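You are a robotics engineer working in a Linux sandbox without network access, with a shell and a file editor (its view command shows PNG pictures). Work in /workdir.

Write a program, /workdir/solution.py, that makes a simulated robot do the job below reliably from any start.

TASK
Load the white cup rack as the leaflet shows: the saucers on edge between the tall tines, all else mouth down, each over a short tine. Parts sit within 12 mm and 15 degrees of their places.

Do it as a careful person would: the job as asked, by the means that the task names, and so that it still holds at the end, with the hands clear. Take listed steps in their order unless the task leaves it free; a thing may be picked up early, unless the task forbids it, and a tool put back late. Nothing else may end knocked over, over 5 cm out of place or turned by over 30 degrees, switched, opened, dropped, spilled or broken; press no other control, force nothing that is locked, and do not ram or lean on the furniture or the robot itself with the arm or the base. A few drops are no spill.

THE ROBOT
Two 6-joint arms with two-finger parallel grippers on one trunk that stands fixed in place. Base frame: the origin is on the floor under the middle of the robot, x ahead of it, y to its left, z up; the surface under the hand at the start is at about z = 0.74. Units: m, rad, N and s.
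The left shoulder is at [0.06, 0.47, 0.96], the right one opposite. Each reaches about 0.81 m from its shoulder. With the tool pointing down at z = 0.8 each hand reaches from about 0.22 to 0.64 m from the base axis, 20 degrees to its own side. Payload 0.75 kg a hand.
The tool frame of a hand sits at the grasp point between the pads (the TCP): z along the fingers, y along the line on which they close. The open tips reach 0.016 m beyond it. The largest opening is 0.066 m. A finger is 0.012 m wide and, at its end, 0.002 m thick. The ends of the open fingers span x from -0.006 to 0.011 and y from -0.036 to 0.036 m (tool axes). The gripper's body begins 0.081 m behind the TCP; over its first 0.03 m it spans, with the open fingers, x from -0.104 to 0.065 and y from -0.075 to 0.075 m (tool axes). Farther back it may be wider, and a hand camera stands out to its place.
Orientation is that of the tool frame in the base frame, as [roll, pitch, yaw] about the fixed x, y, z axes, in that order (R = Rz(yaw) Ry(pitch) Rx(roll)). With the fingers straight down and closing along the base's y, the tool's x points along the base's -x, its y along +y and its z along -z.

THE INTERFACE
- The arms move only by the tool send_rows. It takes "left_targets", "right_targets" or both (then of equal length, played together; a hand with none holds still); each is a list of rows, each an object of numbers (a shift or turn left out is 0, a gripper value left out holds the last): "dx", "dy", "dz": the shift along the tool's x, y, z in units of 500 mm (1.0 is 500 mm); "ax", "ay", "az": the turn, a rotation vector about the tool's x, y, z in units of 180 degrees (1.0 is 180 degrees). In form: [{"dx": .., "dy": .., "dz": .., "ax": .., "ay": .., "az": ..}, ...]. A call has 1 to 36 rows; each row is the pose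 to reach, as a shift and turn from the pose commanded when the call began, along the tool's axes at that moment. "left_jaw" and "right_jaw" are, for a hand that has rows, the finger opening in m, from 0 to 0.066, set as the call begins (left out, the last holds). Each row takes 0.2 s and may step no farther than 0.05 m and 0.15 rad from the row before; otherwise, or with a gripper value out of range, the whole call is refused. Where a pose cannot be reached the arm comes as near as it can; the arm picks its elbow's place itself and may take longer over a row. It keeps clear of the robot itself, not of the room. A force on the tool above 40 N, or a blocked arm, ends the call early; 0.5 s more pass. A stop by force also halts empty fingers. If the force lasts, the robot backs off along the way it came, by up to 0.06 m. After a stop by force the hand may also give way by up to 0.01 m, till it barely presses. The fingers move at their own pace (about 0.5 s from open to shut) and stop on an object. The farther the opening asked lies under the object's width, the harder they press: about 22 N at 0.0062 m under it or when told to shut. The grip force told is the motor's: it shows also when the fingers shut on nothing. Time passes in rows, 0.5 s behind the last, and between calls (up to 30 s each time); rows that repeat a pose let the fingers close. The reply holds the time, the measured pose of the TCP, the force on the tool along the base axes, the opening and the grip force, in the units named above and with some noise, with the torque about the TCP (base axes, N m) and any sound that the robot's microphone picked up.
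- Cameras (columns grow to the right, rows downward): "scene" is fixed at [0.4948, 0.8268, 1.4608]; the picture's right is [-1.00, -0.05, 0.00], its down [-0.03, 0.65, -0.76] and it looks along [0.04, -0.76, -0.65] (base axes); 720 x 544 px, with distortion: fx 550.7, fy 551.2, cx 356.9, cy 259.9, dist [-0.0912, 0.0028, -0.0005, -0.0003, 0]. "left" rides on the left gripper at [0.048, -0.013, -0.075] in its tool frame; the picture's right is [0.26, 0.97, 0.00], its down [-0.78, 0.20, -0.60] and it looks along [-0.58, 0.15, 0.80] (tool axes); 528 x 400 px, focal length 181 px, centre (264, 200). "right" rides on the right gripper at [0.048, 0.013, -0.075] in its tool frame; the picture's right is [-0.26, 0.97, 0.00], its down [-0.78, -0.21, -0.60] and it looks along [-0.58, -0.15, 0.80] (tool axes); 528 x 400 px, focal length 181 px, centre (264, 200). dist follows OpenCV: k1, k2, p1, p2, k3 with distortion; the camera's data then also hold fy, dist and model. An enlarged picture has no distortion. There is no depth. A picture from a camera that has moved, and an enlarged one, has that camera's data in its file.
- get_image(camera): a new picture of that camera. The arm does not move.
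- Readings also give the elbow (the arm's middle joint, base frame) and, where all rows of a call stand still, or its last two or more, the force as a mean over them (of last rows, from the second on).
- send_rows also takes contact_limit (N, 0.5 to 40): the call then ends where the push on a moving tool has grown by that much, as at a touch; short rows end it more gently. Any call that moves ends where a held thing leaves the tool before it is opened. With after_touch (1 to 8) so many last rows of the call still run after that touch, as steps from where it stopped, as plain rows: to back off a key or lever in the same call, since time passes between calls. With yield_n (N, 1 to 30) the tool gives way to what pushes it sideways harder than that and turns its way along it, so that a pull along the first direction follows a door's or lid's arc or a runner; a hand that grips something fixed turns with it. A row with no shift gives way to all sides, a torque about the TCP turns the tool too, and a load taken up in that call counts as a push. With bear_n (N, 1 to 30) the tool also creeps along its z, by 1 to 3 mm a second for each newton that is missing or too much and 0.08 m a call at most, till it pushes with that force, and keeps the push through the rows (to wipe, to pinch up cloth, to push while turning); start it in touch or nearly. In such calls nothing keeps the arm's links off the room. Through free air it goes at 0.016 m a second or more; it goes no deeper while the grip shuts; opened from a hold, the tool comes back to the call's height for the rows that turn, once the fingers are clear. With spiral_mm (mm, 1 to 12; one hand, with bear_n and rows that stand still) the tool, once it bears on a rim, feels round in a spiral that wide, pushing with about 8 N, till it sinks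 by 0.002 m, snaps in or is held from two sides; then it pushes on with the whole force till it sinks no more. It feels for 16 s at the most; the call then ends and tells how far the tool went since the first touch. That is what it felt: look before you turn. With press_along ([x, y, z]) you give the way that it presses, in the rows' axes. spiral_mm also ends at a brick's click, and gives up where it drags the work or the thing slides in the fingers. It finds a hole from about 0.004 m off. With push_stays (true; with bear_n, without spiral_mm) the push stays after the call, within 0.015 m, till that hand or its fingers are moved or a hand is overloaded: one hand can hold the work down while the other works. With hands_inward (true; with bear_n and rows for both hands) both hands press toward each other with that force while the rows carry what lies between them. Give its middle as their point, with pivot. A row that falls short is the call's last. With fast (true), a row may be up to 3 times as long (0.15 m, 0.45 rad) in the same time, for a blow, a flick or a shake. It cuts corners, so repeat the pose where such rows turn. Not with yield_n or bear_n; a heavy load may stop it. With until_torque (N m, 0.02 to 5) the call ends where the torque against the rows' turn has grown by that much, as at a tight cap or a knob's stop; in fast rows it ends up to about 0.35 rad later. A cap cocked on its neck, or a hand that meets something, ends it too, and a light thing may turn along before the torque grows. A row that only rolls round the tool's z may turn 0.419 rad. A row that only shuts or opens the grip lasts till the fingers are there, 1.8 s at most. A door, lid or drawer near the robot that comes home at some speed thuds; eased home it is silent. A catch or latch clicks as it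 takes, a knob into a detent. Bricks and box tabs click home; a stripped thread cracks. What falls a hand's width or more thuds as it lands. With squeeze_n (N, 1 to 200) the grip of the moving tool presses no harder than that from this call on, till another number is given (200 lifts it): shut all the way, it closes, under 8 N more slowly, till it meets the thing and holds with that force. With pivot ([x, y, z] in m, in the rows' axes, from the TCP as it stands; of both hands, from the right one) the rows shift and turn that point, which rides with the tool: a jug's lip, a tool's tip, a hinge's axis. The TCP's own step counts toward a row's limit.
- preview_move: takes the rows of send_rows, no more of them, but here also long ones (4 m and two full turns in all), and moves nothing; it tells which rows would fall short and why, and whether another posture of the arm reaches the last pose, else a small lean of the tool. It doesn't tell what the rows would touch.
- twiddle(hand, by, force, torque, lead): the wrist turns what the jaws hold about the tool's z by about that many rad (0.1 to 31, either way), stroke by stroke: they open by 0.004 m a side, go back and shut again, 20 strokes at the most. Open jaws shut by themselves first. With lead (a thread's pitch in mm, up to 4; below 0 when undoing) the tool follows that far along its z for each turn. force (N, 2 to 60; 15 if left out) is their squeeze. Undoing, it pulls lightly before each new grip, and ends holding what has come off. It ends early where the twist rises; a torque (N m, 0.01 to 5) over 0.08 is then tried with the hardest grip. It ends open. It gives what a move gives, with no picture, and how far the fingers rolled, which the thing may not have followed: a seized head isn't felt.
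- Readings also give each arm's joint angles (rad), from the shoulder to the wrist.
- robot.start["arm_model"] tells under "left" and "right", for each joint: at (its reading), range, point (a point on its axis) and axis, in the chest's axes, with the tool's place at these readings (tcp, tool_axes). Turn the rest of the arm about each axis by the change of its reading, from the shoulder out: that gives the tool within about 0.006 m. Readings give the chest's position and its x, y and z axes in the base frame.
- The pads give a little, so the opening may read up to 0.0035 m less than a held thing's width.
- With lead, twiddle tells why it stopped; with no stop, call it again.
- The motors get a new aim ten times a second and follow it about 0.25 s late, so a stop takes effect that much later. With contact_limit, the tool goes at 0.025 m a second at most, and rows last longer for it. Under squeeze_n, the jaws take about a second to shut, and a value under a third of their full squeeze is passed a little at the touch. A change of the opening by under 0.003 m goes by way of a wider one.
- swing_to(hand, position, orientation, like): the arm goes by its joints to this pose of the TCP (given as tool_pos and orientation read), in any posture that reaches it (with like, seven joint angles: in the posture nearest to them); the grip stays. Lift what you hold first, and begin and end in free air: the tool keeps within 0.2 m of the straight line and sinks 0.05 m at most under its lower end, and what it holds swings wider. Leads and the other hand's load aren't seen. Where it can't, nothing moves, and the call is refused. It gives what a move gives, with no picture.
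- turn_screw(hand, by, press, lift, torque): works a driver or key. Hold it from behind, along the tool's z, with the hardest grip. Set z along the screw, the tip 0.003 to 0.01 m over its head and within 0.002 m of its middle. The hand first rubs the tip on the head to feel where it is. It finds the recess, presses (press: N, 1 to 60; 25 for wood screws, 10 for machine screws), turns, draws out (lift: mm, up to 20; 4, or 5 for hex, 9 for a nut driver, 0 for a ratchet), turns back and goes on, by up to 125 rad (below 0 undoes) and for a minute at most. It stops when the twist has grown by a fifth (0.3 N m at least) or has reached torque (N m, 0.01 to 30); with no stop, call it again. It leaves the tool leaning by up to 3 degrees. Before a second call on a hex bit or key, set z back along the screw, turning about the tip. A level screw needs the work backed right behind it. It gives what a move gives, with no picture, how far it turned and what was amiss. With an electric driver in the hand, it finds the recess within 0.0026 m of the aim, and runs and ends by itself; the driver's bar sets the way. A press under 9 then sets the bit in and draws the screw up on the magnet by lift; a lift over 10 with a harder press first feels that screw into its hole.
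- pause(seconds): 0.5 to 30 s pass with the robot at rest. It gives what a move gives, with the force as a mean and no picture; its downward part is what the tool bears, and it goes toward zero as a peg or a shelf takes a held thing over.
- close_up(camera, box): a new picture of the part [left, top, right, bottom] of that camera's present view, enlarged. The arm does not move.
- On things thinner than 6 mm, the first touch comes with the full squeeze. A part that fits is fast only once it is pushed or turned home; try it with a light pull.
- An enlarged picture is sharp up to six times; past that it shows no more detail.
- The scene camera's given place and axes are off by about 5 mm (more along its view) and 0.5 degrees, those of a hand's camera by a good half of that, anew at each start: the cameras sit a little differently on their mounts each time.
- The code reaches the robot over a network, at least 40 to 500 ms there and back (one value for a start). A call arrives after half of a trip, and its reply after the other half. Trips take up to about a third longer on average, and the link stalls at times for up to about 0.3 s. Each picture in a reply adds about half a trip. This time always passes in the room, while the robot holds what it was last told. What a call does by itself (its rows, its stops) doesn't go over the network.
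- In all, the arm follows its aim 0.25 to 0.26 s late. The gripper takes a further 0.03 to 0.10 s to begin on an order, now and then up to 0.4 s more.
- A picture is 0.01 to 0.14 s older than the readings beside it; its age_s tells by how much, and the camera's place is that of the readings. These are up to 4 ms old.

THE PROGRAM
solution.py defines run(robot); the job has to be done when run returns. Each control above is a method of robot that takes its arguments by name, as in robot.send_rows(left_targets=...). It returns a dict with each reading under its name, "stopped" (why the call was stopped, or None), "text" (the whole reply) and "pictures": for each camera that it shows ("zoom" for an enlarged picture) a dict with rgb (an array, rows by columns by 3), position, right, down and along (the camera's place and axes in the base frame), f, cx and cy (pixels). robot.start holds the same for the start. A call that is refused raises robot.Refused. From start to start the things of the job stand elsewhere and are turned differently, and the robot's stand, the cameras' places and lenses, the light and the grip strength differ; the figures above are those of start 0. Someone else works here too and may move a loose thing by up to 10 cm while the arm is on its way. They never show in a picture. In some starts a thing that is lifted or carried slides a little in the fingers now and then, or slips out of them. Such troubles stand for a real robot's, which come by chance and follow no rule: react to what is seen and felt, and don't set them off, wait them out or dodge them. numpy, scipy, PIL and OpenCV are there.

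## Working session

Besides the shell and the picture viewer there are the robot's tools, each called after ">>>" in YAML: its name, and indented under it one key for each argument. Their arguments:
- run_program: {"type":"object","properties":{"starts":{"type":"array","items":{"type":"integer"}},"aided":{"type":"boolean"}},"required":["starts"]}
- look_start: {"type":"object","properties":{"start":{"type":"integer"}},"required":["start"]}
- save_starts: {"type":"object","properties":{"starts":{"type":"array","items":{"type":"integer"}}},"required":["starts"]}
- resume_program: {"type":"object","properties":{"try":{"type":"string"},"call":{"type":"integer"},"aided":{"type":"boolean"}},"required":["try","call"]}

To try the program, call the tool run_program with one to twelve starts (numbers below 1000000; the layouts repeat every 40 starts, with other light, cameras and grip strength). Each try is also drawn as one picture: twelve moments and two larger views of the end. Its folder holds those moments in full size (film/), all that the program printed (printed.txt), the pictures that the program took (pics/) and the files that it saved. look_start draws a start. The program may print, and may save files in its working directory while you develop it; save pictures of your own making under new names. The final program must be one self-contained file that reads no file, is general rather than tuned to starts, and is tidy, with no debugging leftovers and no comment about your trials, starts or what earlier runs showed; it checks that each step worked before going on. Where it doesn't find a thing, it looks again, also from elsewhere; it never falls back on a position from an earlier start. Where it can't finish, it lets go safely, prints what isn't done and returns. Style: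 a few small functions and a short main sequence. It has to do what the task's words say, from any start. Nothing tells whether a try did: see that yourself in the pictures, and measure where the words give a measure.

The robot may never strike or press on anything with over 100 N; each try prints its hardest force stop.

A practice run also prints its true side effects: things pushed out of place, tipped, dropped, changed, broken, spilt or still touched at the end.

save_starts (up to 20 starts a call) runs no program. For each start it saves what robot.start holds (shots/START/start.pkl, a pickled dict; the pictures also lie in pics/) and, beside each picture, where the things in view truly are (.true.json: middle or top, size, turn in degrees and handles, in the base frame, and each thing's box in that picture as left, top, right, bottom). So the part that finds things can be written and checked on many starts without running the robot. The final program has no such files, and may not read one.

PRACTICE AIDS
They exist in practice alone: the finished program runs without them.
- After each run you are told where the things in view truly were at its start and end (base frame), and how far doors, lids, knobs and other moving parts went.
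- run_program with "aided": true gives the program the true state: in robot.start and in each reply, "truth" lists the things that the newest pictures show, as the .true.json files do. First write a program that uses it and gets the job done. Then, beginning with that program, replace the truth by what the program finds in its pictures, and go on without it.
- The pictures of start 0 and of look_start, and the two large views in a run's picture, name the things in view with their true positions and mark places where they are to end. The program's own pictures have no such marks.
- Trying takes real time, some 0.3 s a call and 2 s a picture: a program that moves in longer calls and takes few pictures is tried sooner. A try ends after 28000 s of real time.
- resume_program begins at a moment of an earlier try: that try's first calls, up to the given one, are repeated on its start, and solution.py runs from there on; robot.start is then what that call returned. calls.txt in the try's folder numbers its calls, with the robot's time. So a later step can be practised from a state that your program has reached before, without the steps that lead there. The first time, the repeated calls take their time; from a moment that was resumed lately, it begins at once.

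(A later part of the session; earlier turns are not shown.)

```bash
cd /workdir; cat src/10_geom.py src/20_view.py src/25_hand.py src/30_arm.py
```

```text
"""Load the cup rack: saucers into the slots, cups, glasses and egg cups mouth down over their tines."""
from functools import cache
from itertools import product

import cv2
import numpy as np
from scipy.optimize import least_squares
from scipy.spatial import cKDTree
from scipy.spatial.transform import Rotation

X, Y, Z = np.eye(3)


class Trouble(Exception):
    """A step did not work."""


# ---------------------------------------------------------------- geometry; most of it works on stacks, too

def length(v):
    return np.linalg.norm(v, axis=-1)


def unit(v):
    return np.asarray(v) / length(v)[..., None]


def turn(vector):
    """Rotation matrix of a rotation vector."""
    vector = np.array(vector, float)
    return Rotation.from_rotvec(vector.reshape(-1, 3)).as_matrix().reshape(vector.shape + (3,))


def turn_of(matrix):
    return Rotation.from_matrix(matrix).as_rotvec()


def angle(a, b):
    return np.arccos(np.clip((unit(a) * unit(b)).sum(-1), -1, 1))


def pose(rotation, position=(0, 0, 0)):
    out = np.zeros(np.broadcast_shapes(np.shape(rotation)[:-2], np.shape(position)[:-1]) + (4, 4))
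    out[..., :3, :3], out[..., :3, 3], out[..., 3, 3] = rotation, position, 1
    return out


def spun(axis, angles):
    """Poses turned about an axis."""
    return pose(turn(np.multiply.outer(angles, axis)))


def small(six):
    """Pose of a shift and a rotation vector."""
    return pose(turn(six[..., 3:]), six[..., :3])


def frame(position, z, y):
    """Pose with the given z axis and its y axis as near to y as can be."""
    z, y = np.broadcast_arrays(unit(z), y)
    x = unit(np.cross(y, z))
    return pose(np.stack([x, np.cross(z, x), z], -1), position)


def moved(by):
    return pose(np.eye(3), by)


def shifted(where, by):
    return pose(where[..., :3, :3], where[..., :3, 3] + by)


def backed(tool, by):
    """A tool pose drawn back along its fingers."""
    return shifted(tool, -by * tool[..., :3, 2])


def apply(where, points):
    origin = where[..., :3, 3] if np.ndim(points) == 1 else where[..., None, :3, 3]
    return np.asarray(points) @ np.swapaxes(where[..., :3, :3], -1, -2) + origin


def inverse(where):
    return np.linalg.inv(where)


def between(a, b, step, step_turn):
    """Evenly spaced poses from a (left out) to b."""
    shift, spin = b[:3, 3] - a[:3, 3], turn_of(b[:3, :3] @ a[:3, :3].T)
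    count = int(np.ceil(max(length(shift) / step, length(spin) / step_turn, 1)))
    share = np.arange(1, count + 1)[:, None] / count
    return pose(turn(spin * share) @ a[:3, :3], a[:3, 3] + shift * share)


def pairs(a, b):
    """Each pose of a times each of b."""
    return (np.reshape(a, (-1, 1, 4, 4)) @ np.reshape(b, (1, -1, 4, 4))).reshape(-1, 4, 4)


def grid(*values):
    return np.array(list(product(*values)), float)


def shortfall(value, wanted):
    """A cost that is 0 from the wanted value up and 1 at a value of 0."""
    return np.maximum(0, 1 - value / wanted) ** 2


def circle(count):
    return np.arange(count) * 2 * np.pi / count


def ring(count):
    """Unit vectors round the z axis."""
    return np.column_stack([np.cos(circle(count)), np.sin(circle(count)), np.zeros(count)])


def segment(a, b, spacing):
    return np.linspace(a, b, int(length(np.subtract(b, a)) / spacing) + 2)


def box(low, high, spacing):
    """Points on the faces of a box."""
    points = grid(*(segment([a], [b], spacing)[:, 0] for a, b in zip(low, high)))
    return points[(np.isclose(points, low) | np.isclose(points, high)).any(1)]

# ---------------------------------------------------------------- pictures

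class View:
    """A hand camera's picture and its pose: `told` as read, `pose` as believed."""

    def __init__(self, picture):
        self.rgb = picture["rgb"]
        self.focal, self.centre = picture["f"], np.array([picture["cx"], picture["cy"]])
        self.told = self.pose = frame(picture["position"], picture["along"], picture["down"])
        self.hidden, self.layers = np.zeros(self.rgb.shape[:2], bool), {}

    def hide(self, parts):
        """Note the pixels that these convex parts may cover."""
        mask = self.hidden.astype(np.uint8)
        for part in parts:
            part = part[(part - self.pose[:3, 3]) @ self.pose[:3, 2] > 0.012]
            if len(part) > 2:
                hull = cv2.convexHull(self.project(part).round().astype(np.int32))
                cv2.fillConvexPoly(mask, hull, 1)
                cv2.polylines(mask, [hull], True, 1, int(self.focal / 30))
        self.hidden = mask > 0

    def project(self, points, camera=None):
        """Pixels of points; those behind the camera fall far outside the picture."""
        local = apply(inverse(self.pose if camera is None else camera), points)
        return self.centre + self.focal * local[..., :2] / np.maximum(local[..., 2:], 1e-4)

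    def on_plane(self, pixels, height):
        """Where the rays of these pixels meet a level plane."""
        rays = np.column_stack([(pixels - self.centre) / self.focal, np.ones(len(pixels))]) @ self.pose[:3, :3].T
        return self.pose[:3, 3] + rays * (height - self.pose[2, 3]) / np.minimum(rays[:, 2:], -1e-3)

    def holds(self, pixels, margin=2):
        return ((pixels > margin) & (pixels < np.array(self.rgb.shape[1::-1]) - 1 - margin)).all(-1)

    def scale(self, points):
        """Pixels per metre at these points."""
        return self.focal / np.maximum((points - self.pose[:3, 3]) @ self.pose[:3, 2], 0.02)

    def chroma(self, blur):
        """Logarithms of the red, green and blue layers."""
        return np.moveaxis(np.log(cv2.GaussianBlur(self.rgb.astype(np.float32), (0, 0), blur) + 8), 2, 0)


def sample(layers, pixels):
    """Values of a picture's layers at a table of pixels; NaN outside the picture."""
    parts = np.array_split(np.clip(pixels, -9, 9999).astype(np.float32), len(pixels) // 30000 + 1)
    values = np.vstack([cv2.remap(layers, part, None, cv2.INTER_LINEAR, borderValue=[np.nan] * 3) for part in parts])
    return values.reshape(pixels.shape[:2] + layers.shape[2:])


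# ---------------------------------------------------------------- the gripper's shape

OPEN = 0.066
PAD = np.array([0.0025, 0, 0.008])  # middle of the pads in the tool's frame
FINGER = np.array([[16, -3, 8, 0, 2.5], [0, -6, 11, 0.5, 9], [-20, -13, 17, 2, 19], [-40, -22, 27, 3, 29],
                   [-50, -26, 31, 4, 30], [-76, -19, 22, 6, 28]]) / 1000  # z, x from and to, y inside and outside
BODY_BOXES = np.array([[[-22, -77, -102], [24, 77, -77]], [[24, -26, -94], [58, 26, -73]],
                       [[-36, -24, -230], [24, 24, -102]], [[-111, -22, -142], [-36, 22, -96]]]) / 1000
BODY = [box(low, high, 0.013) for low, high in BODY_BOXES]


def finger_points():
    """Points on the surface of a finger whose inner face lies at y = 0."""
    points = []
    for z in np.r_[np.arange(0.016, -0.03, -0.005), np.arange(-0.036, -0.077, -0.008)]:
        left, right, inner, outer = (np.interp(-z, -FINGER[:, 0], column) for column in FINGER.T[1:])
        corners = np.array([[left, inner, z], [right, inner, z], [right, outer, z], [left, outer, z]])
        points += [segment(a, b, 0.007)[1:] for a, b in zip(corners, np.roll(corners, 1, 0))]
    return np.vstack(points)


FINGER_POINTS = finger_points()


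def gripper(opening):
    """Points on each of the gripper's convex parts, the fingers first."""
    return [(FINGER_POINTS + Y * opening / 2) * [1, side, 1] for side in (1, -1)] + BODY

# ---------------------------------------------------------------- arms

UPPER_ARM, FOREARM, HAND, ELBOW_BEND = 0.30594, 0.3, 0.1997, 0.1974
PLAY = np.array([0.0035, 0.0, 0.008, 0.005, 0.005, 0.004])  # by which friction holds each joint back
FOREARM_POINTS = box([-0.03, -0.04, -FOREARM], [0.03, 0.04, 0.02], 0.03)
NIMBLE = np.array([1, 0, 1, 1, 1, 1])
BLOCKED = 0.007  # an arm that stays farther from its goal has met something
JOINT_STEP = np.array([0.06, 0.06, 0.08, 0.12, 0.12, 0.13])


class Arm:
    """One arm. Its poses are true ones: the joint readings corrected by the calibrated offsets."""

    def __init__(self, robot, side):
        self.robot, self.side, self.sign = robot, side, 1 if side == "left" else -1
        model = robot.start["arm_model"][side]
        self.shoulder = np.add(robot.start["chest position"], model["point"][1])
        self.range = np.delete(model["range"], 2, 0)
        self.limits = self.range + [0.12, -0.12]
        self.limits[1, 1] = self.range[1, 1]
        self.limits[2, 0], self.limits[4] = 0.42, (0.25, 1.9)  # neither a straight elbow nor a straight wrist
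        self.offset, self.load = np.zeros(6), None
        self.read(robot.start)
        self.wish, self.aim, self.way, self.trim = self.joints, self.reading.copy(), np.zeros(6), np.zeros(6)
        self.wide = View(robot.start["pictures"][side])
        self.told_mount = self.mount = inverse(self.forward(self.reading)) @ self.wide.told

    def wrist(self, q):
        waist = shifted(spun(Z, -self.sign * q[..., 0]), self.shoulder)
        elbow = waist @ spun(Y, q[..., 1] + ELBOW_BEND) @ moved(UPPER_ARM * Z)
        return elbow @ spun(Y, q[..., 2] - ELBOW_BEND) @ moved(FOREARM * Z) @ spun(Z, -self.sign * q[..., 3])

    def forward(self, q):
        """Tool pose at these joint angles."""
        return backed(self.wrist(q) @ spun(Y, q[..., 4]) @ spun(Z, -self.sign * q[..., 5]), -HAND)

    def points(self, q, opening, load=None):
        """Points on the gripper, the thing in it and the forearm at these joint angles."""
        hand = np.vstack(gripper(opening) + ([apply(load.grip, load.kind.surface)] if load else []))
        return np.concatenate([apply(self.forward(q), hand), apply(self.wrist(q), FOREARM_POINTS)], -2)

    def solve(self, tool):
        """Joint angles for a tool pose, the elbow up and the wrist bent the usual way."""
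        wrist = backed(tool, HAND)[..., :3, 3] - self.shoulder
        far, heading, slope = length(wrist), np.arctan2(wrist[..., 1], wrist[..., 0]), angle(wrist, Z)
        upper = slope - np.arccos(np.clip((UPPER_ARM ** 2 + far ** 2 - FOREARM ** 2) / (2 * UPPER_ARM * far), -1, 1))
        lower = slope + np.arccos(np.clip((FOREARM ** 2 + far ** 2 - UPPER_ARM ** 2) / (2 * FOREARM * far), -1, 1))
        m = spun(Y, -lower) @ spun(Z, -heading) @ tool
        return np.stack([-self.sign * heading, upper - ELBOW_BEND, lower - upper + ELBOW_BEND,
                         -self.sign * np.arctan2(m[..., 1, 2], m[..., 0, 2]), np.arccos(m[..., 2, 2].clip(-1, 1)),
                         -self.sign * np.arctan2(m[..., 2, 1], -m[..., 2, 0])], -1)

    def ease(self, *tools):
        """By how much the joints keep off their limits on a short way through these poses; below 0 if they do not."""
        q = np.array([self.solve(tool) for tool in tools])
        room = np.minimum(q - self.limits[:, 0], self.limits[:, 1] - q).min((0, -1))
        return np.where(np.ptp(q, axis=0).max(-1) < 1.5, room, -1)

    def read(self, reply):
        self.reply, self.width = reply, reply[self.side + "_width"]
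        self.reading = np.delete(reply[self.side + "_joint angles"], 2)

    @property
    def joints(self):
        return self.reading + self.offset

    @property
    def pose(self):
        return self.forward(self.joints)

    def lead(self, q):
        """The command that brings the joints to q: it leads them on their present way, most when lifting."""
        reach = length((self.forward(q)[:3, 3] - self.shoulder)[:2])
        aim = q - self.offset + self.trim + PLAY * self.way
        aim[1:3] += [-0.015 - 0.045 * reach if self.way[1] < 0 else -0.007, -0.004]
        aim[2] = max(aim[2], 0.3)
        return aim.clip(*(self.range + [0.003, -0.003]).T)

    def follow(self, path, jaw=None, shoulder=None):
        """Send the arm along these true joint angles; `shoulder` is a command for that joint to keep."""
        poses, last = [self.forward(self.aim)], self.joints
        for q in path:
            moving = np.abs(q - last) > 0.004
            self.way, last = np.where(moving, np.sign(q - last), self.way), np.where(moving, q, last)
            self.wish, self.aim = q, self.lead(q)
            self.aim[1] = self.aim[1] if shoulder is None else shoulder
            poses += list(between(poses[-1], self.forward(self.aim), 0.048, 0.145))
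        self.send(poses + poses[-1:], jaw)

    def send(self, poses, jaw=None):
        """Command these poses; the first is the one commanded last."""
        for first in range(0, len(poses) - 1, 36):
            steps = inverse(poses[first]) @ poses[first + 1:first + 37]
            rows = [dict(zip(("dx", "dy", "dz", "ax", "ay", "az"), row))
                    for row in np.column_stack([steps[:, :3, 3] / 0.5, turn_of(steps[:, :3, :3]) / np.pi]).tolist()]
            order = {self.side + "_targets": rows} | ({} if jaw is None else {self.side + "_jaw": float(jaw)})
            self.read(self.robot.send_rows(**order))
            if self.reply["stopped"]:
                self.aim, self.way, self.trim = self.reading.copy(), np.zeros(6), np.zeros(6)
                raise Trouble(f"the {self.side} arm was stopped: {self.reply['stopped']}")

    def line(self, *goals):
        """Move the tool straight from pose to pose."""
        legs = [between(start, goal, 0.015, 0.06) for start, goal in zip((self.pose, *goals), goals)]
        self.follow(self.solve(np.vstack(legs)))

    def swing(self, *postures, jaw=None):
        """Move joint by joint through these postures."""
        self.trim = np.zeros(6)
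        self.follow(joint_path(self.joints, *postures), jaw)

    def miss(self, goal):
        return length(goal[:3, 3] - self.pose[:3, 3])

    def settle(self, goal, within=0.002):
        """Correct what is left of a move. The shoulder sticks too much for that, so the other joints make up for it."""
        def misses(change):
            tool = self.forward(self.joints + NIMBLE * change)
            return np.r_[tool[:3, 3] - goal[:3, 3], 0.05 * turn_of(tool[:3, :3] @ goal[:3, :3].T), 0.02 * change]

        for _ in range(3):
            before, shoulder = self.miss(goal), self.aim[1]
            if before < within:
                break
            self.trim += 0.7 * NIMBLE * (self.wish - self.joints).clip(-0.03, 0.03)
            self.follow([self.joints + NIMBLE * least_squares(misses, np.zeros(6), max_nfev=5).x], shoulder=shoulder)
            if self.miss(goal) > max(0.8 * before, BLOCKED):
                break

    def jaw(self, opening, rest=4):
        self.send([self.forward(self.aim)] * (rest + 1), opening)

    def camera(self, view, offset=None, mount=None):
        """True pose of the hand's camera when a picture was taken."""
        q = self.solve(view.told @ inverse(self.told_mount))
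        return self.forward(q + (self.offset if offset is None else offset)) @ (self.mount if mount is None else mount)

    def look(self, at=None):
        """A picture of the hand's camera; enlarged to the part that shows some points, if these are given."""
        if at is None:
            view = View(self.robot.get_image(camera=self.side)["pictures"][self.side])
        else:
            pixels, full = self.wide.project(at, self.pose @ self.mount), np.array(self.wide.rgb.shape[1::-1])
            size = full * np.clip((np.ptp(pixels, axis=0) / full).max(), 0.25, 0.7)
            corner = np.clip((pixels.min(0) + pixels.max(0) - size) / 2, 0, full - size)
            reply = self.robot.close_up(camera=self.side, box=np.r_[corner, corner + size].tolist())
            view = View(reply["pictures"]["zoom"])
        view.pose = self.camera(view)
        view.hide([apply(view.pose @ inverse(self.mount), part) for part in gripper(self.width)[:3]])
        return view


def joint_path(*postures):
    """Small, even steps of the joints from the first posture (left out) through the others."""
    return np.vstack([np.linspace(a, b, int(np.abs((b - a) / JOINT_STEP).max()) + 2)[1:]
                      for a, b in zip(postures, postures[1:])])
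```

```bash
cd /workdir; cat src/40_rack.py src/50_calib.py src/55_things.py src/58_fit.py
```

```text
# ---------------------------------------------------------------- the rack as a measuring rule

MAT, WIRE = 0.748, 0.004  # the mat's height; a wire's thickness
HANDLE = np.array([-0.1415, 0, 0.056])
SLOTS = 12.5 + 45 * np.arange(4)


def rack_points(wires, spacing):
    """Points along wires given by their ends in millimetres, and the wires' directions there."""
    lines = [segment(a, b, spacing) for a, b in np.array(wires) / 1000]
    return np.vstack(lines), np.vstack([[unit(line[-1] - line[0])] * len(line) for line in lines])


FLOOR = [((16.5 * i, -175, 6), (16.5 * i, 175, 6)) for i in range(-8, 9)]
FLOOR += [((-130, 45.5 * i, 2), (130, 45.5 * i, 2)) for i in range(-4, 5)]
RIMS = [((-134, y, z), (134, y, z)) for y in (-186.3, 186.3) for z in (28, 52)]
RIMS += [((x, -180, z), (x, 180, z)) for x in (-140.2, 140.2) for z in (28, 52)]
TALL_TINES = [((x, y + side, 30), (x, y + side, 86)) for x in (49.5, 99) for y in SLOTS for side in (-10.1, 10.1)]
SHORT_TINES = [((x, y, 6), (x, y, 43)) for x in (-99, -33, 33, 99) for y in (-142, -65, 53.5, 141.5) if min(x, y) < 0]
RAILS = [((x, -5, 22), (x, 165, 22)) for x in (39, 110)] + [((-140, -68, 59), (-140, 68, 59))]
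WIRES, WIRE_WAYS = rack_points(FLOOR + RIMS + TALL_TINES, 0.0085)
RACK = rack_points(FLOOR + RIMS + TALL_TINES + SHORT_TINES + RAILS, 0.004)[0]


def match_wires(view, camera, search):
    """Wire points seen within `search` metres of where a camera at that pose in the rack's frame expects them.

    Gives their indices, their pixels, the wires' normals in the picture and the wires' widths there."""
    pixels = view.project(WIRES, camera)
    index = np.flatnonzero(view.holds(pixels, 4))
    if not len(index):
        return [], None, None, None
    points, pixels = WIRES[index], pixels[index]
    sideways = unit(np.cross(WIRE_WAYS[index], points - camera[:3, 3]))
    normals = unit(view.project(points + WIRE_WAYS[index] * 1e-3, camera) - pixels + 1e-9)[:, ::-1] * [1, -1]
    widths = np.abs(((view.project(points + sideways * WIRE, camera) - pixels) * normals).sum(1))[:, None]
    steps = np.linspace(-1, 1, 41) * search / WIRE * widths
    white = view.rgb.min(2).astype(np.float32)
    left, *core, right = [sample(white, pixels[:, None] + normals[:, None] * (steps + o)[..., None])
                          for o in (-np.maximum(0.9 * widths, 2), -0.3 * widths, 0.3 * widths,
                                    np.maximum(0.9 * widths, 2))]
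    ridge = np.nan_to_num(np.mean(core, 0) - (left + right) / 2)
    rows, best = np.arange(len(index)), ridge.argmax(1)
    clear = (ridge - 0.2 * np.minimum(left, right) - 0.6 * np.abs(left - right))[rows, best] > 6
    good = clear & (best > 0) & (best < 40)
    return index[good], (pixels + normals * steps[rows, best][:, None])[good], normals[good], widths[good, 0]


def fit_rack(view, camera, searches=(0.006, 0.004, 0.0025)):
    """Refine a camera's pose in the rack's frame; also gives how many wire points agree."""
    for search in searches:
        index, pixels, normals, widths = match_wires(view, camera, search)
        if len(index) < 40:
            return camera, 0

        def misses(d):
            off = ((view.project(WIRES[index], camera @ small(d)) - pixels) * normals).sum(1)
            return np.r_[off * WIRE / widths, 0.1 * d[:3]] * 1000

        fit = least_squares(misses, np.zeros(6), loss="cauchy", f_scale=150 * search, x_scale=0.01, max_nfev=10)
        camera = camera @ small(fit.x)
    return camera, (np.abs(fit.fun[:-3]) < 0.8).sum()


def handle_blobs(view):
    """Pixels of the largest blue patches, the bluest first; one of them may be the rack's handle."""
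    red, green, blue = view.chroma(0.7)
    for level in (0.6, 0.42, 0.25):
        mask = (blue - red > level) & (blue - green > level / 2) & (blue > 3.8)
        _, labels, stats, _ = cv2.connectedComponentsWithStats(mask.astype(np.uint8))
        largest = 1 + np.argsort(-stats[1:, cv2.CC_STAT_AREA])[:3]
        yield from (np.argwhere(labels == i)[:, ::-1] for i in largest if stats[i, cv2.CC_STAT_AREA] > 40)


def rack_by_handle(view, blob):
    """Rough pose of the rack if this patch is its handle, else None."""
    points = view.on_plane(blob, MAT + HANDLE[2])
    _, _, (along, across) = np.linalg.svd(points[:, :2] - points[:, :2].mean(0), full_matrices=False)
    span = points[:, :2] @ along
    if not 0.1 < np.ptp(span) < 0.19:
        return None
    middle = along * (span.min() + span.max()) / 2 + across * np.median(points[:, :2] @ across)
    return frame(np.r_[middle, MAT + HANDLE[2]], Z, np.r_[along * np.sign(along[1]), 0]) @ moved(-HANDLE)


def lock_rack(view):
    """The camera's pose in the rack's frame, sought round the handle; and how many wire points agree."""
    lines = cv2.morphologyEx(view.rgb.min(2), cv2.MORPH_TOPHAT, np.ones((9, 9), np.uint8)).clip(0, 80)
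    lines = lines.astype(np.float32)
    lines = cv2.GaussianBlur(lines, (0, 0), 1.0) - 0.8 * cv2.GaussianBlur(lines, (0, 0), 5)
    trials = grid(*[np.linspace(-1, 1, 9)] * 4) * [0.1, 0.1, 0.06, 0.12]
    spins, fits = turn(trials[:, :3]), [(None, 0)]
    for rack in (rack_by_handle(view, blob) for blob in handle_blobs(view)):
        if rack is None or max(agreed for _, agreed in fits) > 300:
            continue
        camera = inverse(rack) @ view.pose
        seen = (WIRES[::5] - HANDLE) @ spins + (HANDLE - camera[:3, 3]) * (1 + trials[:, 3, None, None])
        score = np.nansum(sample(lines, view.project(seen, pose(camera[:3, :3]))), 1)
        for best in np.argsort(-score)[:3]:
            place = HANDLE + spins[best] @ (camera[:3, 3] - HANDLE) * (1 + trials[best, 3])
            fits.append(fit_rack(view, pose(spins[best] @ camera[:3, :3], place), (0.008, 0.006, 0.004, 0.0025)))
    return max(fits, key=lambda fit: fit[1])

# ---------------------------------------------------------------- calibration

MARKS = grid((-0.12, 0.12), (-0.16, 0.16), [0.02])
DOUBT = np.r_[[0.05] * 6, 0.003, 0.003, 0.008, [0.006] * 3]  # of the joints' offsets and the camera's mount


def resting(arm):
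    return frame([0.3, arm.sign * 0.4, 1.06], -Z, Y)


def gazes(arm, target, distances, slopes):
    """Reachable tool poses from which the camera sees a point clear of its own fingers."""
    distance, slope, around, roll = grid(distances, np.radians(slopes), circle(16), circle(12)).T
    eyes = shifted(spun(Z, around) @ spun(Y, -np.pi / 2 - slope) @ spun(Z, roll), target)
    tools = backed(eyes, distance[:, None]) @ spun(Y, 0.1) @ moved(-arm.mount[:3, 3])
    return tools[arm.ease(tools) > 0.1]


def most_varied(postures, count):
    """Some of the postures, as far apart as can be."""
    scaled = postures / (postures.std(0) + 0.05)
    chosen = [length(scaled - scaled.mean(0)).argmin()]
    while len(chosen) < count:
        chosen.append(length(scaled[:, None] - scaled[chosen]).min(1).argmax())
    return sorted(postures[chosen], key=lambda q: q[5])


def fit_arms(arms, rack, sights):
    """Fit both arms' offsets, their cameras' mounts and the rack's place to each arm's (view, camera in rack).

    Gives the rack's pose and how many of each arm's views agree with the fit."""
    def unpack(x):
        own = {arm: (d[:6], arm.told_mount @ small(d[6:])) for arm, d in zip(arms, x[:24].reshape(2, 12) * DOUBT)}
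        return own, pose(turn(x[27] * Z), [x[24], x[25], MAT + 0.003 * x[26]])

    def misses(x):
        own, place = unpack(x)
        racks = [arm.forward(joints[arm] + own[arm][0]) @ own[arm][1] @ seen[arm] for arm in arms]
        return [(apply(inverse(place) @ each, MARKS) - MARKS) * 1000 for each in racks]

    if min(len(each) for each in sights.values()) < 3:
        return rack, [0, 0]
    joints = {arm: arm.solve([view.told for view, _ in sights[arm]] @ inverse(arm.told_mount)) for arm in arms}
    seen = {arm: inverse([camera for _, camera in sights[arm]]) for arm in arms}
    x = np.r_[np.zeros(24), rack[:2, 3], 0, turn_of(rack[:3, :3])[2]]
    for tolerance in (8, 3, 1.5):
        x = least_squares(lambda x: np.r_[np.vstack(misses(x)).ravel(), 0.7 * x[:24], x[26]], x, loss="cauchy",
                          f_scale=tolerance, x_scale="jac", max_nfev=12).x
    own, rack = unpack(x)
    for arm in arms:
        arm.offset, arm.mount = own[arm]
    return rack, [(np.abs(each).max((1, 2)) < 4).sum() for each in misses(x)]


def find_rack(arms):
    """Look for the rack from one place after another; gives its rough pose."""
    for (x, y, z), arm in product([(0.31, 0.1, 1.07), (0.42, 0.2, 1.06), (0.36, 0.3, 1.15)], arms):
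        arm.swing(arm.solve(frame([x, arm.sign * y, z], -Z, Y)))
        view = arm.look()
        arm.swing(arm.solve(resting(arm)))
        camera, agreed = lock_rack(view)
        if agreed > 250:
            rack = view.pose @ inverse(camera)
            return pose(turn(turn_of(rack[:3, :3])[2] * Z), np.r_[rack[:2, 3], MAT])
    raise Trouble("the rack was not found")


def look_round(arm, rack, count):
    """Pictures of the rack from many postures, all well above the table."""
    tools = gazes(arm, apply(rack, [-0.04, 0, 0]), (0.32, 0.39, 0.46), (35, 50, 65, 80))
    views = []
    for posture in most_varied(arm.solve(tools[(tools[:, 2, 3] > 0.99) & (tools[:, 1, 3] > -0.35)]), count):
        arm.swing(posture)
        views.append(arm.look())
    arm.swing(arm.solve(resting(arm)))
    return views


def calibrate(arms):
    """Learn how the arms truly stand by looking at the rack; gives the rack's pose and the pictures."""
    for arm in arms:
        arm.swing(arm.solve(resting(arm)), jaw=OPEN)
    rack = find_rack(arms)
    for count in (12, 18, 24):
        views = {arm: look_round(arm, rack, count) for arm in arms}
        for sight in (lambda view: lock_rack(view), lambda view: fit_rack(view, inverse(rack) @ view.pose)):
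            fits = {arm: [(view, *sight(view)) for view in views[arm]] for arm in arms}
            rack, agreeing = fit_arms(arms, rack, {arm: [fit[:2] for fit in fits[arm] if fit[2] > 250] for arm in arms})
            for arm in arms:
                for view in views[arm]:
                    view.pose = arm.camera(view)
        if min(agreeing) >= 8:
            return rack, sum(views.values(), [])
    raise Trouble("the arms could not be calibrated on the rack")

# ---------------------------------------------------------------- the things

def teal(red, green, blue):
    return [(0.6 * green + 0.4 * blue - red).clip(-0.05, 0.55) / 0.25]


def yellow(red, green, blue):
    return [(0.3 * red + 0.7 * green - blue).clip(0.3, 1.4) / 0.4]


def glassy(red, green, blue):
    """The glass's faint tint as it shows on grey and on wood, and how much like wood a pixel is."""
    on_grey = green - 0.6 * red - 0.4 * blue
    gaudy = cv2.dilate(np.uint8(on_grey > 0.22), np.ones((7, 7))) > 0
    return np.where(gaudy, np.nan, [on_grey / 0.03, (0.5 * green + 0.25 * blue - red) / 0.08, red - blue])


def paper(red, green, blue):
    return [cv2.morphologyEx(blue, cv2.MORPH_CLOSE, np.ones((5, 5))) / 0.3]


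class Leaflet:
    """The board that leans behind the rack; its frame lies at the middle of its foot."""
    colour, band = staticmethod(paper), 1.0
    hull = apply(spun(Y, 0.495), grid([0], (-0.21, 0.21), (0, 0.303)))
    surface = apply(spun(Y, 0.495), box([0, -0.21, 0], [0.012, 0.21, 0.303], 0.006))


class Kind:
    """A sort of thing, round about the z axis of its frame, which points from its middle to its mouth.

    `grips` are tool poses in that frame and `grip_costs` tell how poor they are. `places` are its poses in the rack,
    `way_in` the shifts from a place through which it is lowered there. `rests` are the ways in which it may stand or
    lie: poses, by how much these may be turned, and how likely that is."""

    def __init__(self, name, colour, profile, places, pads, costs):
        self.name, self.colour, self.places = name, colour, places
        self.radii, self.heights = np.array(profile).T / 1000
        self.radius, self.height = self.radii.max(), np.ptp(self.heights)
        self.hull = np.vstack([ring(24) * r + Z * h for r, h in zip(self.radii, self.heights)])
        corners = np.column_stack([np.r_[0, self.radii, 0], np.pad(self.heights, 1, "edge")])
        section = np.vstack([segment(a, b, 0.006)[1:] for a, b in zip(corners, corners[1:])])
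        self.surface = np.vstack([ring(int(r / 0.0009) + 1) * r + Z * h for r, h in section])
        self.grips, self.grip_costs = pairs(pads, spun(Z, [0, np.pi]) @ moved(-PAD)), np.repeat(costs, 2)

    def set_on(self, level, poses):
        return shifted(poses, np.outer(level - apply(poses, self.hull)[..., 2].min(1), Z))


class Beaker(Kind):
    """Held across its body, from any side and at one of three heights."""
    band, step, opening, narrowest = 1.0, 0.01, OPEN, 0.025
    rests = [(spun(Y, [0]), 0, 0.05), (spun(Z, circle(12)) @ spun(Y, 1.47), 0.3 * Z, 0), (spun(Y, [np.pi]), 0, -0.03)]
    way_in = [(0, 0, 0.075), (0, 0, 0.03), (0, 0, 0.002)]

    def __init__(self, name, colour, profile, heights, tines):
        places = [frame([x / 1000, y / 1000, 0.008 + profile[-1][1] / 1000], -Z, Y) for x, y in tines]
        slant, height = grid(np.linspace(0, np.pi, 13), heights).T
        pads = frame(np.outer(height / 1000, Z), -Z, Y) @ spun(Y, slant)
        beyond = (heights[1] - height) * np.cos(slant)
        super().__init__(name, colour, profile, places, pads, 0.3 * (height != heights[1]) + 0.05 * beyond.clip(0))
        self.release = 2 * self.radius + 0.004


class Saucer(Kind):
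    """Pinched at its sloping rim. Only the rim's edge is coloured, so that is its outline."""
    band, step, opening, narrowest, release = 0.0015, 0.005, 0.022, 0.002, 0.016
    rests = [(spun(Z, [0, -0.2, 0.2]) @ spun(X, np.pi / 2), 0.07, 0)]
    way_in = [(0, 0.006, 0.09), (0, 0.006, 0.058), (0, 0, 0.035), (0, 0, 0.001)]
    pinch = frame([0.041, 0, 0.0016], [-1, 0, -0.21], Z)

    def __init__(self):
        slant = np.radians(np.arange(-45, 46, 15))
        super().__init__("saucer", teal, [(32, -7), (57.5, 4), (57.5, 7)],
                         [frame([0.0743, y / 1000, 0.069], -Y, X) for y in SLOTS], self.pinch @ spun(Y, slant),
                         1.5 * slant ** 2)
        self.hull = self.hull[24:]


SAUCER = Saucer()
CUP = Beaker("espresso cup", teal, [(21, -27), (25.5, 0), (27.5, 27)], (-10, 2, 14), grid((-33, -99), (53.5, 141.5)))
GLASS = Beaker("shot glass", glassy, [(16.8, -30), (23, 30)], (-13, 0, 13), grid((99, 33), (-65, -142)))
EGG_CUP = Beaker("egg cup", yellow, [(18.4, -22), (23.4, 22)], (-8, 1, 10), grid((-33, -99), (-65, -142)))
SAUCER.neighbours, CUP.neighbours, GLASS.neighbours, EGG_CUP.neighbours = [CUP], [], [EGG_CUP], []
KINDS = SAUCER, CUP, GLASS, EGG_CUP  # in the leaflet's order


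class Thing:
    """One thing: its pose, and its pose in the tool's frame while it is held."""

    def __init__(self, kind, where, seen):
        self.kind, self.pose, self.seen, self.grip, self.loaded = kind, where, seen, None, False

    @property
    def middle(self):
        return self.pose[:3, 3]

    @property
    def underside(self):
        return apply(self.pose, self.kind.hull)[:, 2].min()

# ---------------------------------------------------------------- finding things by their outlines

def tint(view, colour, blur):
    """Layers that tell how much each pixel has of a colour, in units of a clear contrast."""
    if (colour, blur) not in view.layers:
        layers = np.dstack(colour(*view.chroma(0.6)))
        known = np.float32(~view.hidden & np.isfinite(layers[..., 0]))[..., None]
        soft = cv2.GaussianBlur(np.dstack([np.nan_to_num(layers) * known, known]).astype(np.float32), (0, 0), blur)
        view.layers[colour, blur] = soft[..., :-1] / np.where(soft[..., -1:] > 0.7, soft[..., -1:], np.nan)
    return view.layers[colour, blur]


def outlines(view, kind, poses, count):
    """Evenly spaced pixels round the outline of a thing at each of these poses, and the outward normals."""
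    pixels = view.project(apply(poses, kind.hull)).astype(np.float32)
    outmost = (np.float32(ring(count * 2 // 3)[:, :2]) @ pixels.swapaxes(1, 2)).argmax(2)
    corners = np.take_along_axis(pixels, np.c_[outmost, outmost[:, 0]][..., None], 1)
    way = np.cumsum(length(np.diff(corners, axis=1, prepend=corners[:, :1])) + 1e-3, 1, float)
    rows = 2 * np.arange(len(poses))[:, None]
    points = np.interp(rows + np.arange(count) / count, (rows + way / way[:, -1:]).ravel(), (corners @ [1, 1j]).ravel())
    normals = np.exp(1j * np.angle(np.roll(points, -1, 1) - np.roll(points, 1, 1))) * -1j
    return [np.stack([each.real, each.imag], -1) for each in (points, normals)]


def near_side(view, poses, normals):
    """Which bits of a disc's outline belong to the half of its edge that faces the camera."""
    middle, axis = poses[:, :3, 3], poses[:, :3, 2]
    toward = np.cross(axis, np.cross(view.pose[:3, 3] - middle, axis))
    return (normals * (view.project(middle + 0.1 * toward) - view.project(middle))[:, None]).sum(2) > 0


def fitness(views, kind, poses, reach=0.003, unseen=0):
    """How well the pictures show a thing at each of these poses, from -1 to 1: the contrast across its outline.

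    The more of the outline is hidden, the nearer this comes to `unseen`."""
    poses, votes = np.reshape(poses, (-1, 4, 4)), []
    for view in views:
        pixels, normals = outlines(view, kind, poses, 24 if reach > 0.004 else 48)
        scale = view.scale(poses[:, :3, 3])[:, None, None]
        layers = tint(view, kind.colour, np.clip(round(0.3 * reach * np.median(scale)), 0.6, 6))
        within, without = (sample(layers, pixels + side * normals * np.maximum(depth * scale, 0.8))
                           for side, depth in ((-1, min(reach, kind.band)), (1, reach)))
        contrast = (within - without).T
        if kind is GLASS:
            contrast[0] = np.where((without.T[2] > 0.37) & (contrast[2] > -0.4), contrast[1], contrast[0])
        if kind is SAUCER:
            contrast[0] = np.where(near_side(view, poses, normals).T, 2 * contrast[0], np.nan)
        votes.append(np.tanh(contrast[0]))
    votes = np.vstack(votes)
    return (np.nansum(votes, 0) + 0.2 * len(votes) * unseen) / (np.isfinite(votes).sum(0) + 0.2 * len(votes))


def refine(views, kind, guess, shift, spin, axes=np.eye(3), stay=0, sizes=(0.6,)):
    """The pose near a guess that suits the pictures best, sought so far along and about the given axes.

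    Clouds of trial poses, one of each size, move and shrink toward their best members. With `stay`, each centimetre or
    15 degrees from the guess has to gain that much fitness."""
    def poses(steps):
        return pose(turn(steps[:, 3:] * spin @ axes.T) @ guess[:3, :3], guess[:3, 3] + steps[:, :3] * shift @ axes.T)

    def scores(trials, reach):
        away = length(trials[:, :3, 3] - guess[:3, 3]) / 0.01 + angle(trials[:, :3, 2], guess[:3, 2]) / 0.26
        return fitness(views, kind, trials, reach) - stay * away

    random, ends = np.random.default_rng(0), []
    for size in sizes:
        middle, spread = np.zeros(6), size ** 2 * np.eye(6)
        for reach in np.geomspace(np.clip(size * np.max(shift), 0.002, 0.012), 0.0005, 11).clip(0.0015):
            steps = random.multivariate_normal(np.zeros(6), spread, 80)
            best = steps[np.argsort(-scores(poses(middle + steps), reach))[:12]]
            middle, spread = middle + best.mean(0), 0.3 * spread + 0.7 * best.T @ best / len(best)
        ends.append(middle)
    ends = poses(np.array(ends))
    return ends[scores(ends, 0.002).argmax()]


def at_rest(views, kind, spot, level):
    """The thing that stands or lies at a spot, in the way that suits the pictures best."""
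    near, poses = moved(spot * (X + Y) + grid(*[np.linspace(-1, 1, 5) * kind.step] * 2, [0])), []
    for guesses, spin, _ in kind.rests:
        rough = pairs(near, kind.set_on(level, guesses))
        best = rough[fitness(views, kind, rough, 0.006).argmax()]
        poses.append(refine(views, kind, best, [0.007, 0.007, 0.004], spin))
    seen = fitness(views, kind, poses)
    best = np.argmax(seen + [likely for _, _, likely in kind.rests])
    return Thing(kind, poses[best], seen[best])


def detect(views, kind, spots, level):
    """Things of a kind that rest at or between these spots of a surface."""
    rough = pairs(moved(spots * (X + Y)), kind.set_on(level, np.vstack([each[:6:2] for each, _, _ in kind.rests[:2]])))
    scores = np.hstack([fitness(views, kind, part, 0.009) for part in np.array_split(rough, len(rough) // 3000 + 1)])
    things = []
    while scores.max() > 0.3 and len(things) < 9:
        spot = rough[scores.argmax(), :3, 3]
        things.append(at_rest(views, kind, spot, level))
        for middle in (spot, things[-1].middle):
            scores[length(rough[:, :2, 3] - middle[:2]) < 0.033] = -1
    return [thing for thing in things if thing.seen > 0.4]


def find_leaflet(views, rack):
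    spots = grid(np.arange(0.18, 0.45, 0.02), np.arange(-0.3, 0.3, 0.02), [-0.008])
    rough = rack @ pairs(moved(spots), spun(Z, np.linspace(-0.6, 0.6, 9)))
    views = [view for view in views if view.holds(view.project(apply(rack, [0.33, 0, 0.1])))]
    return refine(views, Leaflet, rough[fitness(views, Leaflet, rough, 0.02).argmax()], [0.02, 0.02, 0], 0.1 * Z)
```

```bash
cd /workdir; cat src/60_cell.py src/70_plan.py
```

```text
# ---------------------------------------------------------------- the room, and moving and looking in it

ROOMY = 0.035  # more room than this is of no use
WALL = -0.63  # the wall on the right, in the rack's frame
RAISE = np.array([0, -0.14, 0, 0, 0, 0])  # lifts the hand at the shoulder
PEGS = np.vstack([segment([x, y, -0.06], [x, y, 0.021], 0.004) for x in (-0.0235, 0.0235) for y in (-0.012, 0.012)]
                 + [box([x - 0.007, -0.035, -0.06], [x + 0.007, 0.035, -0.047], 0.006) for x in (-0.042, 0.042)])


class Cell:
    """What is known about the arms, the rack and the things."""

    def __init__(self, arms):
        self.arms, self.things = arms, []
        self.rack, views = calibrate(arms)
        self.level = self.rack[2, 3] - 0.003  # between the mat and the bare table
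        self.leaflet = find_leaflet(views, self.rack)
        self.fixed = np.vstack([apply(self.rack, RACK), apply(self.leaflet, Leaflet.surface)])

    def other(self, arm):
        return self.arms[arm is self.arms[0]]

    def nearer(self, point):
        return min(self.arms, key=lambda arm: length(point - arm.shoulder))

    def loose(self, kind):
        return [thing for thing in self.things if thing.kind is kind and not thing.loaded]

    def room(self, *without):
        """A function that tells how far sets of points keep from everything but these arms and things."""
        things = [apply(thing.pose, thing.kind.surface) for thing in self.things if thing not in without]
        things += [thing.middle + PEGS for thing in self.loose(SAUCER)]
        arms = [arm.points(arm.joints, arm.width, arm.load) for arm in self.arms if arm not in without]
        tree = cKDTree(np.vstack([self.fixed] + things + arms), balanced_tree=False)
        level = min([self.level] + [thing.underside - 0.003 for thing in self.things if thing in without])
        return lambda points: np.min([tree.query(points, distance_upper_bound=ROOMY)[0].clip(0, ROOMY),
                                      points[..., 2] - level, points[..., 1] - self.rack[1, 3] - WALL], (0, -1))

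    def travel(self, arm, tool, jaw=None):
        """Move to a pose by the joints, on the way that keeps clearest of everything."""
        room, start, goal, ways = self.room(arm), arm.joints, arm.solve(tool), []
        tucked = [np.r_[q[0], -0.1, 1.3, q[3:]] for q in (start, goal)]
        for via in [[start + a * RAISE, goal + b * RAISE] for a, b in sorted(product(range(3), range(3)), key=sum)] + [
                [start + RAISE, *tucked, goal + RAISE], [start + RAISE, arm.solve(resting(arm)), goal + RAISE]]:
            path = joint_path(start, *via, goal)
            free = room(arm.points(np.vstack([start, path]), max(arm.width, jaw or 0), arm.load)[:, ::3])
            if free.min() > min(free[0], free[-1], 0.012) - 0.003:
                ways.append((shortfall(free[1:-1], ROOMY).sum() + 0.01 * len(path), path))
                if free[2:-2].min(initial=1) > ROOMY - 0.005:
                    break
        if not ways:
            raise Trouble(f"the {arm.side} arm has no free way")
        arm.swing(*min(ways, key=lambda way: way[0])[1], jaw=jaw)

    def rest(self, arm):
        self.travel(arm, resting(arm), None if arm.load else OPEN)

    def look(self, arm, point, radius):
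        """An enlarged picture of what lies round a point; what the other hand may cover is marked."""
        view, other = arm.look(point + radius * np.vstack([np.eye(3), -np.eye(3)])), self.other(arm)
        view.hide([apply(other.pose, part) for part in gripper(other.width)])
        return view

    def gaze(self, arm, point, distance, cost):
        """Bring a camera to where it sees a point; `cost` judges the directions from the point to the camera."""
        tools = gazes(arm, point, distance * np.array([1, 1.2, 1.5]), (15, 30, 45, 60, 75, 88))
        postures, eyes = arm.solve(tools), apply(tools, arm.mount[:3, 3]) - point
        costs = cost(unit(eyes)) + 2 * length(eyes) / distance + 0.2 * np.abs(postures - arm.joints).sum(1)
        room = self.room(arm)
        for best in np.argsort(costs)[:300]:
            if room(arm.points(postures[best], OPEN)[::3]) > 0.03:
                return self.travel(arm, tools[best], OPEN)
        raise Trouble(f"the {arm.side} camera finds no place to look from")

    def scan(self, spots, radius, kinds):
        """Look at spots from two sides each and bring the list of loose things there up to date."""
        views, used = [], set()
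        for spot in spots:
            arm = self.nearer(spot)
            for each in used - {arm}:
                self.rest(each)
            self.gaze(arm, spot, 0.15 + radius, lambda way: 3 * np.abs(angle(way, Z) - 0.35))
            views.append(self.look(arm, spot, radius))
            first, used = views[-1].pose[:3, 3] - spot, {arm}
            self.gaze(arm, spot, 0.15 + radius, lambda way: 4 * np.abs(angle(way, first) - 0.6) + 2 * angle(way, Z))
            views.append(self.look(arm, spot, radius))
        for kind in kinds:
            area = grid(*(np.arange(each.min() - radius, each.max() + radius, kind.step) for each in spots.T[:2]), [0])
            area = area[length(area[:, None, :2] - spots[:, :2]).min(1) < radius]
            for thing in self.loose(kind):
                if fitness(views, kind, thing.pose, 0.006, unseen=1) < 0.3:
                    self.things.remove(thing)
            for thing in detect(views, kind, area, self.level):
                self.note(thing)
            extra = sum(thing.kind is kind for thing in self.things) - len(kind.places)
            for thing in sorted(self.loose(kind), key=lambda thing: thing.seen)[:max(extra, 0)]:
                self.things.remove(thing)
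        return views

    def note(self, thing):
        """Add a thing that was seen, unless it is a picture on the leaflet or a worse sight of a known one."""
        ahead, aside, _ = apply(inverse(self.leaflet), thing.middle)
        same = [other for other in self.things if length(other.middle - thing.middle) < 0.032]
        if (ahead < 0 or abs(aside) > 0.21) and all(thing.seen > min(t.seen, 0.55) and not t.loaded for t in same):
            self.things = [other for other in self.things if other not in same] + [thing]

    def take_away(self, thing):
        """A thing has been lifted; the stand's pegs stay where a saucer was."""
        self.things.remove(thing)
        if thing.kind is SAUCER:
            self.fixed = np.vstack([self.fixed, thing.middle + PEGS])

# ---------------------------------------------------------------- choosing grips

ABOVE = 0.08  # from how high a hand comes down to a thing
CLEAR = 0.025  # how far it then goes along its fingers
AWAY = 0.075  # from how far a hand comes to the other's load
HANDOVER = 2  # what it costs to change hands
SPINS = spun(Z, circle(24))
LEEWAY = pose(turn(grid((-0.09, 0, 0.09), (-0.09, 0, 0.09), np.linspace(-0.3, 0.3, 5))))  # the fingers take that up
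ATTITUDES = pairs(pairs(spun(Z, circle(12)), spun(Y, np.radians([90, 110, 135, 160]))), spun(Z, circle(12)))


def stances(arm, room, poses, grips, costs, opening, slack=0.3):
    """The ways to come down to a thing at one of these poses with one of these grips, up to `slack` above the cheapest.

    Gives their costs, their tool poses and their grips' indices, the best first."""
    tools = pairs(pairs(poses, SPINS), grips)
    ease, postures = arm.ease(tools, backed(tools, CLEAR), shifted(backed(tools, CLEAR), ABOVE * Z)), arm.solve(tools)
    costs = (np.resize(costs, len(tools)) + 2 * shortfall(ease, 0.2) + angle(tools[:, :3, 2], -Z) ** 2
             + 8 * shortfall(1 - np.abs(tools[:, 2, 1]), 0.8) + 0.1 * np.abs(postures[:, 5]))
    order, found = np.argsort(np.where(ease > 0.02, costs, np.inf))[:((ease > 0.02) & (costs < 99)).sum()], []
    for batch in (order[first:first + 30] for first in range(0, min(len(order), 600), 30)):
        if found and costs[batch[0]] > min(found)[0] + slack:
            break
        points = arm.points(postures[batch], opening)
        free = np.min([room(points), room(points[:, ::2] + 0.02 * Z),
                       room(points[:, 1::2] - CLEAR * tools[batch, None, :3, 2])], 0)
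        found += [(costs[i] + 12 * shortfall(each, 0.013), i) for i, each in zip(batch, free) if each > 0.003]
    return [(cost, tools[i], i % len(grips)) for cost, i in sorted(found)]


def put_stances(cell, arm, place):
    return stances(arm, cell.room(*cell.arms), place, inverse(arm.load.grip)[None], [0], arm.load.kind.release)


def passing(kind, held, grips):
    """What it costs to pass a thing from a grip to each of these: the less room between the hands, the more."""
    hand = np.vstack(gripper(kind.opening) + gripper(kind.release - 0.012)[:2])
    tree = cKDTree(apply(held, hand), balanced_tree=False)
    free = tree.query(apply(grips, hand[::2]), distance_upper_bound=0.015)[0].min(1).clip(0, 0.015)
    return np.where(free > 0.004, HANDOVER + 6 * shortfall(free, 0.015), np.inf)


@cache
def passings(kind):
    """The least cost of passing a thing from each of its grips to each other one."""
    grips = kind.grips[::2]
    costs = [passing(kind, held, pairs(SPINS[:13:2], grips)).reshape(-1, len(grips)).min(0) for held in grips]
    return np.kron(costs, np.ones((2, 2)))


def route(cell, kind, place):
    """For each arm and grip, the least cost of bringing a thing held so to a place, from hand to hand if need be."""
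    costs, room = {arm: np.full(len(kind.grips), np.inf) for arm in cell.arms}, cell.room(*cell.arms)
    for arm in cell.arms:
        for cost, _, index in stances(arm, room, place, kind.grips, kind.grip_costs, kind.release, 1.5)[::-1]:
            costs[arm][index] = cost
    for arm in 3 * cell.arms:
        costs[arm] = np.minimum(costs[arm], kind.grip_costs + (passings(kind) + costs[cell.other(arm)]).min(1))
    return costs


def next_grips(cell, holder, place, onward):
    """The grips with which the other hand should take a thing, and their costs; none if the holder should put it."""
    kind, grips = holder.load.kind, pairs(SPINS[::2], holder.load.kind.grips)
    costs = passing(kind, inverse(holder.load.grip), grips) + np.tile(onward[cell.other(holder)], len(SPINS) // 2)
    direct = put_stances(cell, holder, place)
    if direct and direct[0][0] < costs.min():
        return []
    if costs.min() == np.inf:
        raise Trouble(f"there is no way to bring the {kind.name} to its place")
    return [(costs[i], grips[i]) for i in np.argsort(costs)[:12] if costs[i] < costs.min() + 1]


def meeting(cell, holder, options):
    """Where two hands best meet, low over the rack: the holder's pose and the taker's grip."""
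    thing, taker = holder.load, cell.other(holder)
    spots = apply(cell.rack, grid((-0.08, -0.02, 0.04), (-0.12, -0.06, 0, 0.06, 0.12), (0.15, 0.19, 0.24)))
    tools = pairs(moved(spots), ATTITUDES)
    ease = holder.ease(tools, backed(tools, AWAY))
    tools, ease = tools[ease > 0.1], ease[ease > 0.1]
    costs = (2 * shortfall(ease, 0.35) + 0.2 * np.abs(holder.solve(tools) - holder.joints).sum(1)
             + 8 * length(tools[:, :3, 3] - apply(cell.rack, [-0.03, 0, 0.05])))
    takes = pairs(tools @ thing.grip, [grip for _, grip in options])
    ease = taker.ease(takes, backed(takes, AWAY))
    costs = (np.add.outer(costs, [cost for cost, _ in options]).ravel() + 2 * shortfall(ease, 0.35)
             + 0.1 * np.abs(taker.solve(takes)[:, 3:] - [0, 1, 0]).sum(1) + 99 * (ease < 0.1))
    room = cell.room(*cell.arms)
    for best in np.argsort(costs)[:min(1500, (costs < 99).sum())]:
        tool, take = tools[best // len(options)], takes[best]
        if all(room(arm.points(arm.solve(np.array([each, backed(each, AWAY)])), OPEN, arm.load)[:, ::3]).min() > 0.025
               for arm, each in ((holder, tool), (taker, take))):
            return tool, options[best % len(options)][1]
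    raise Trouble("the hands cannot meet")
```

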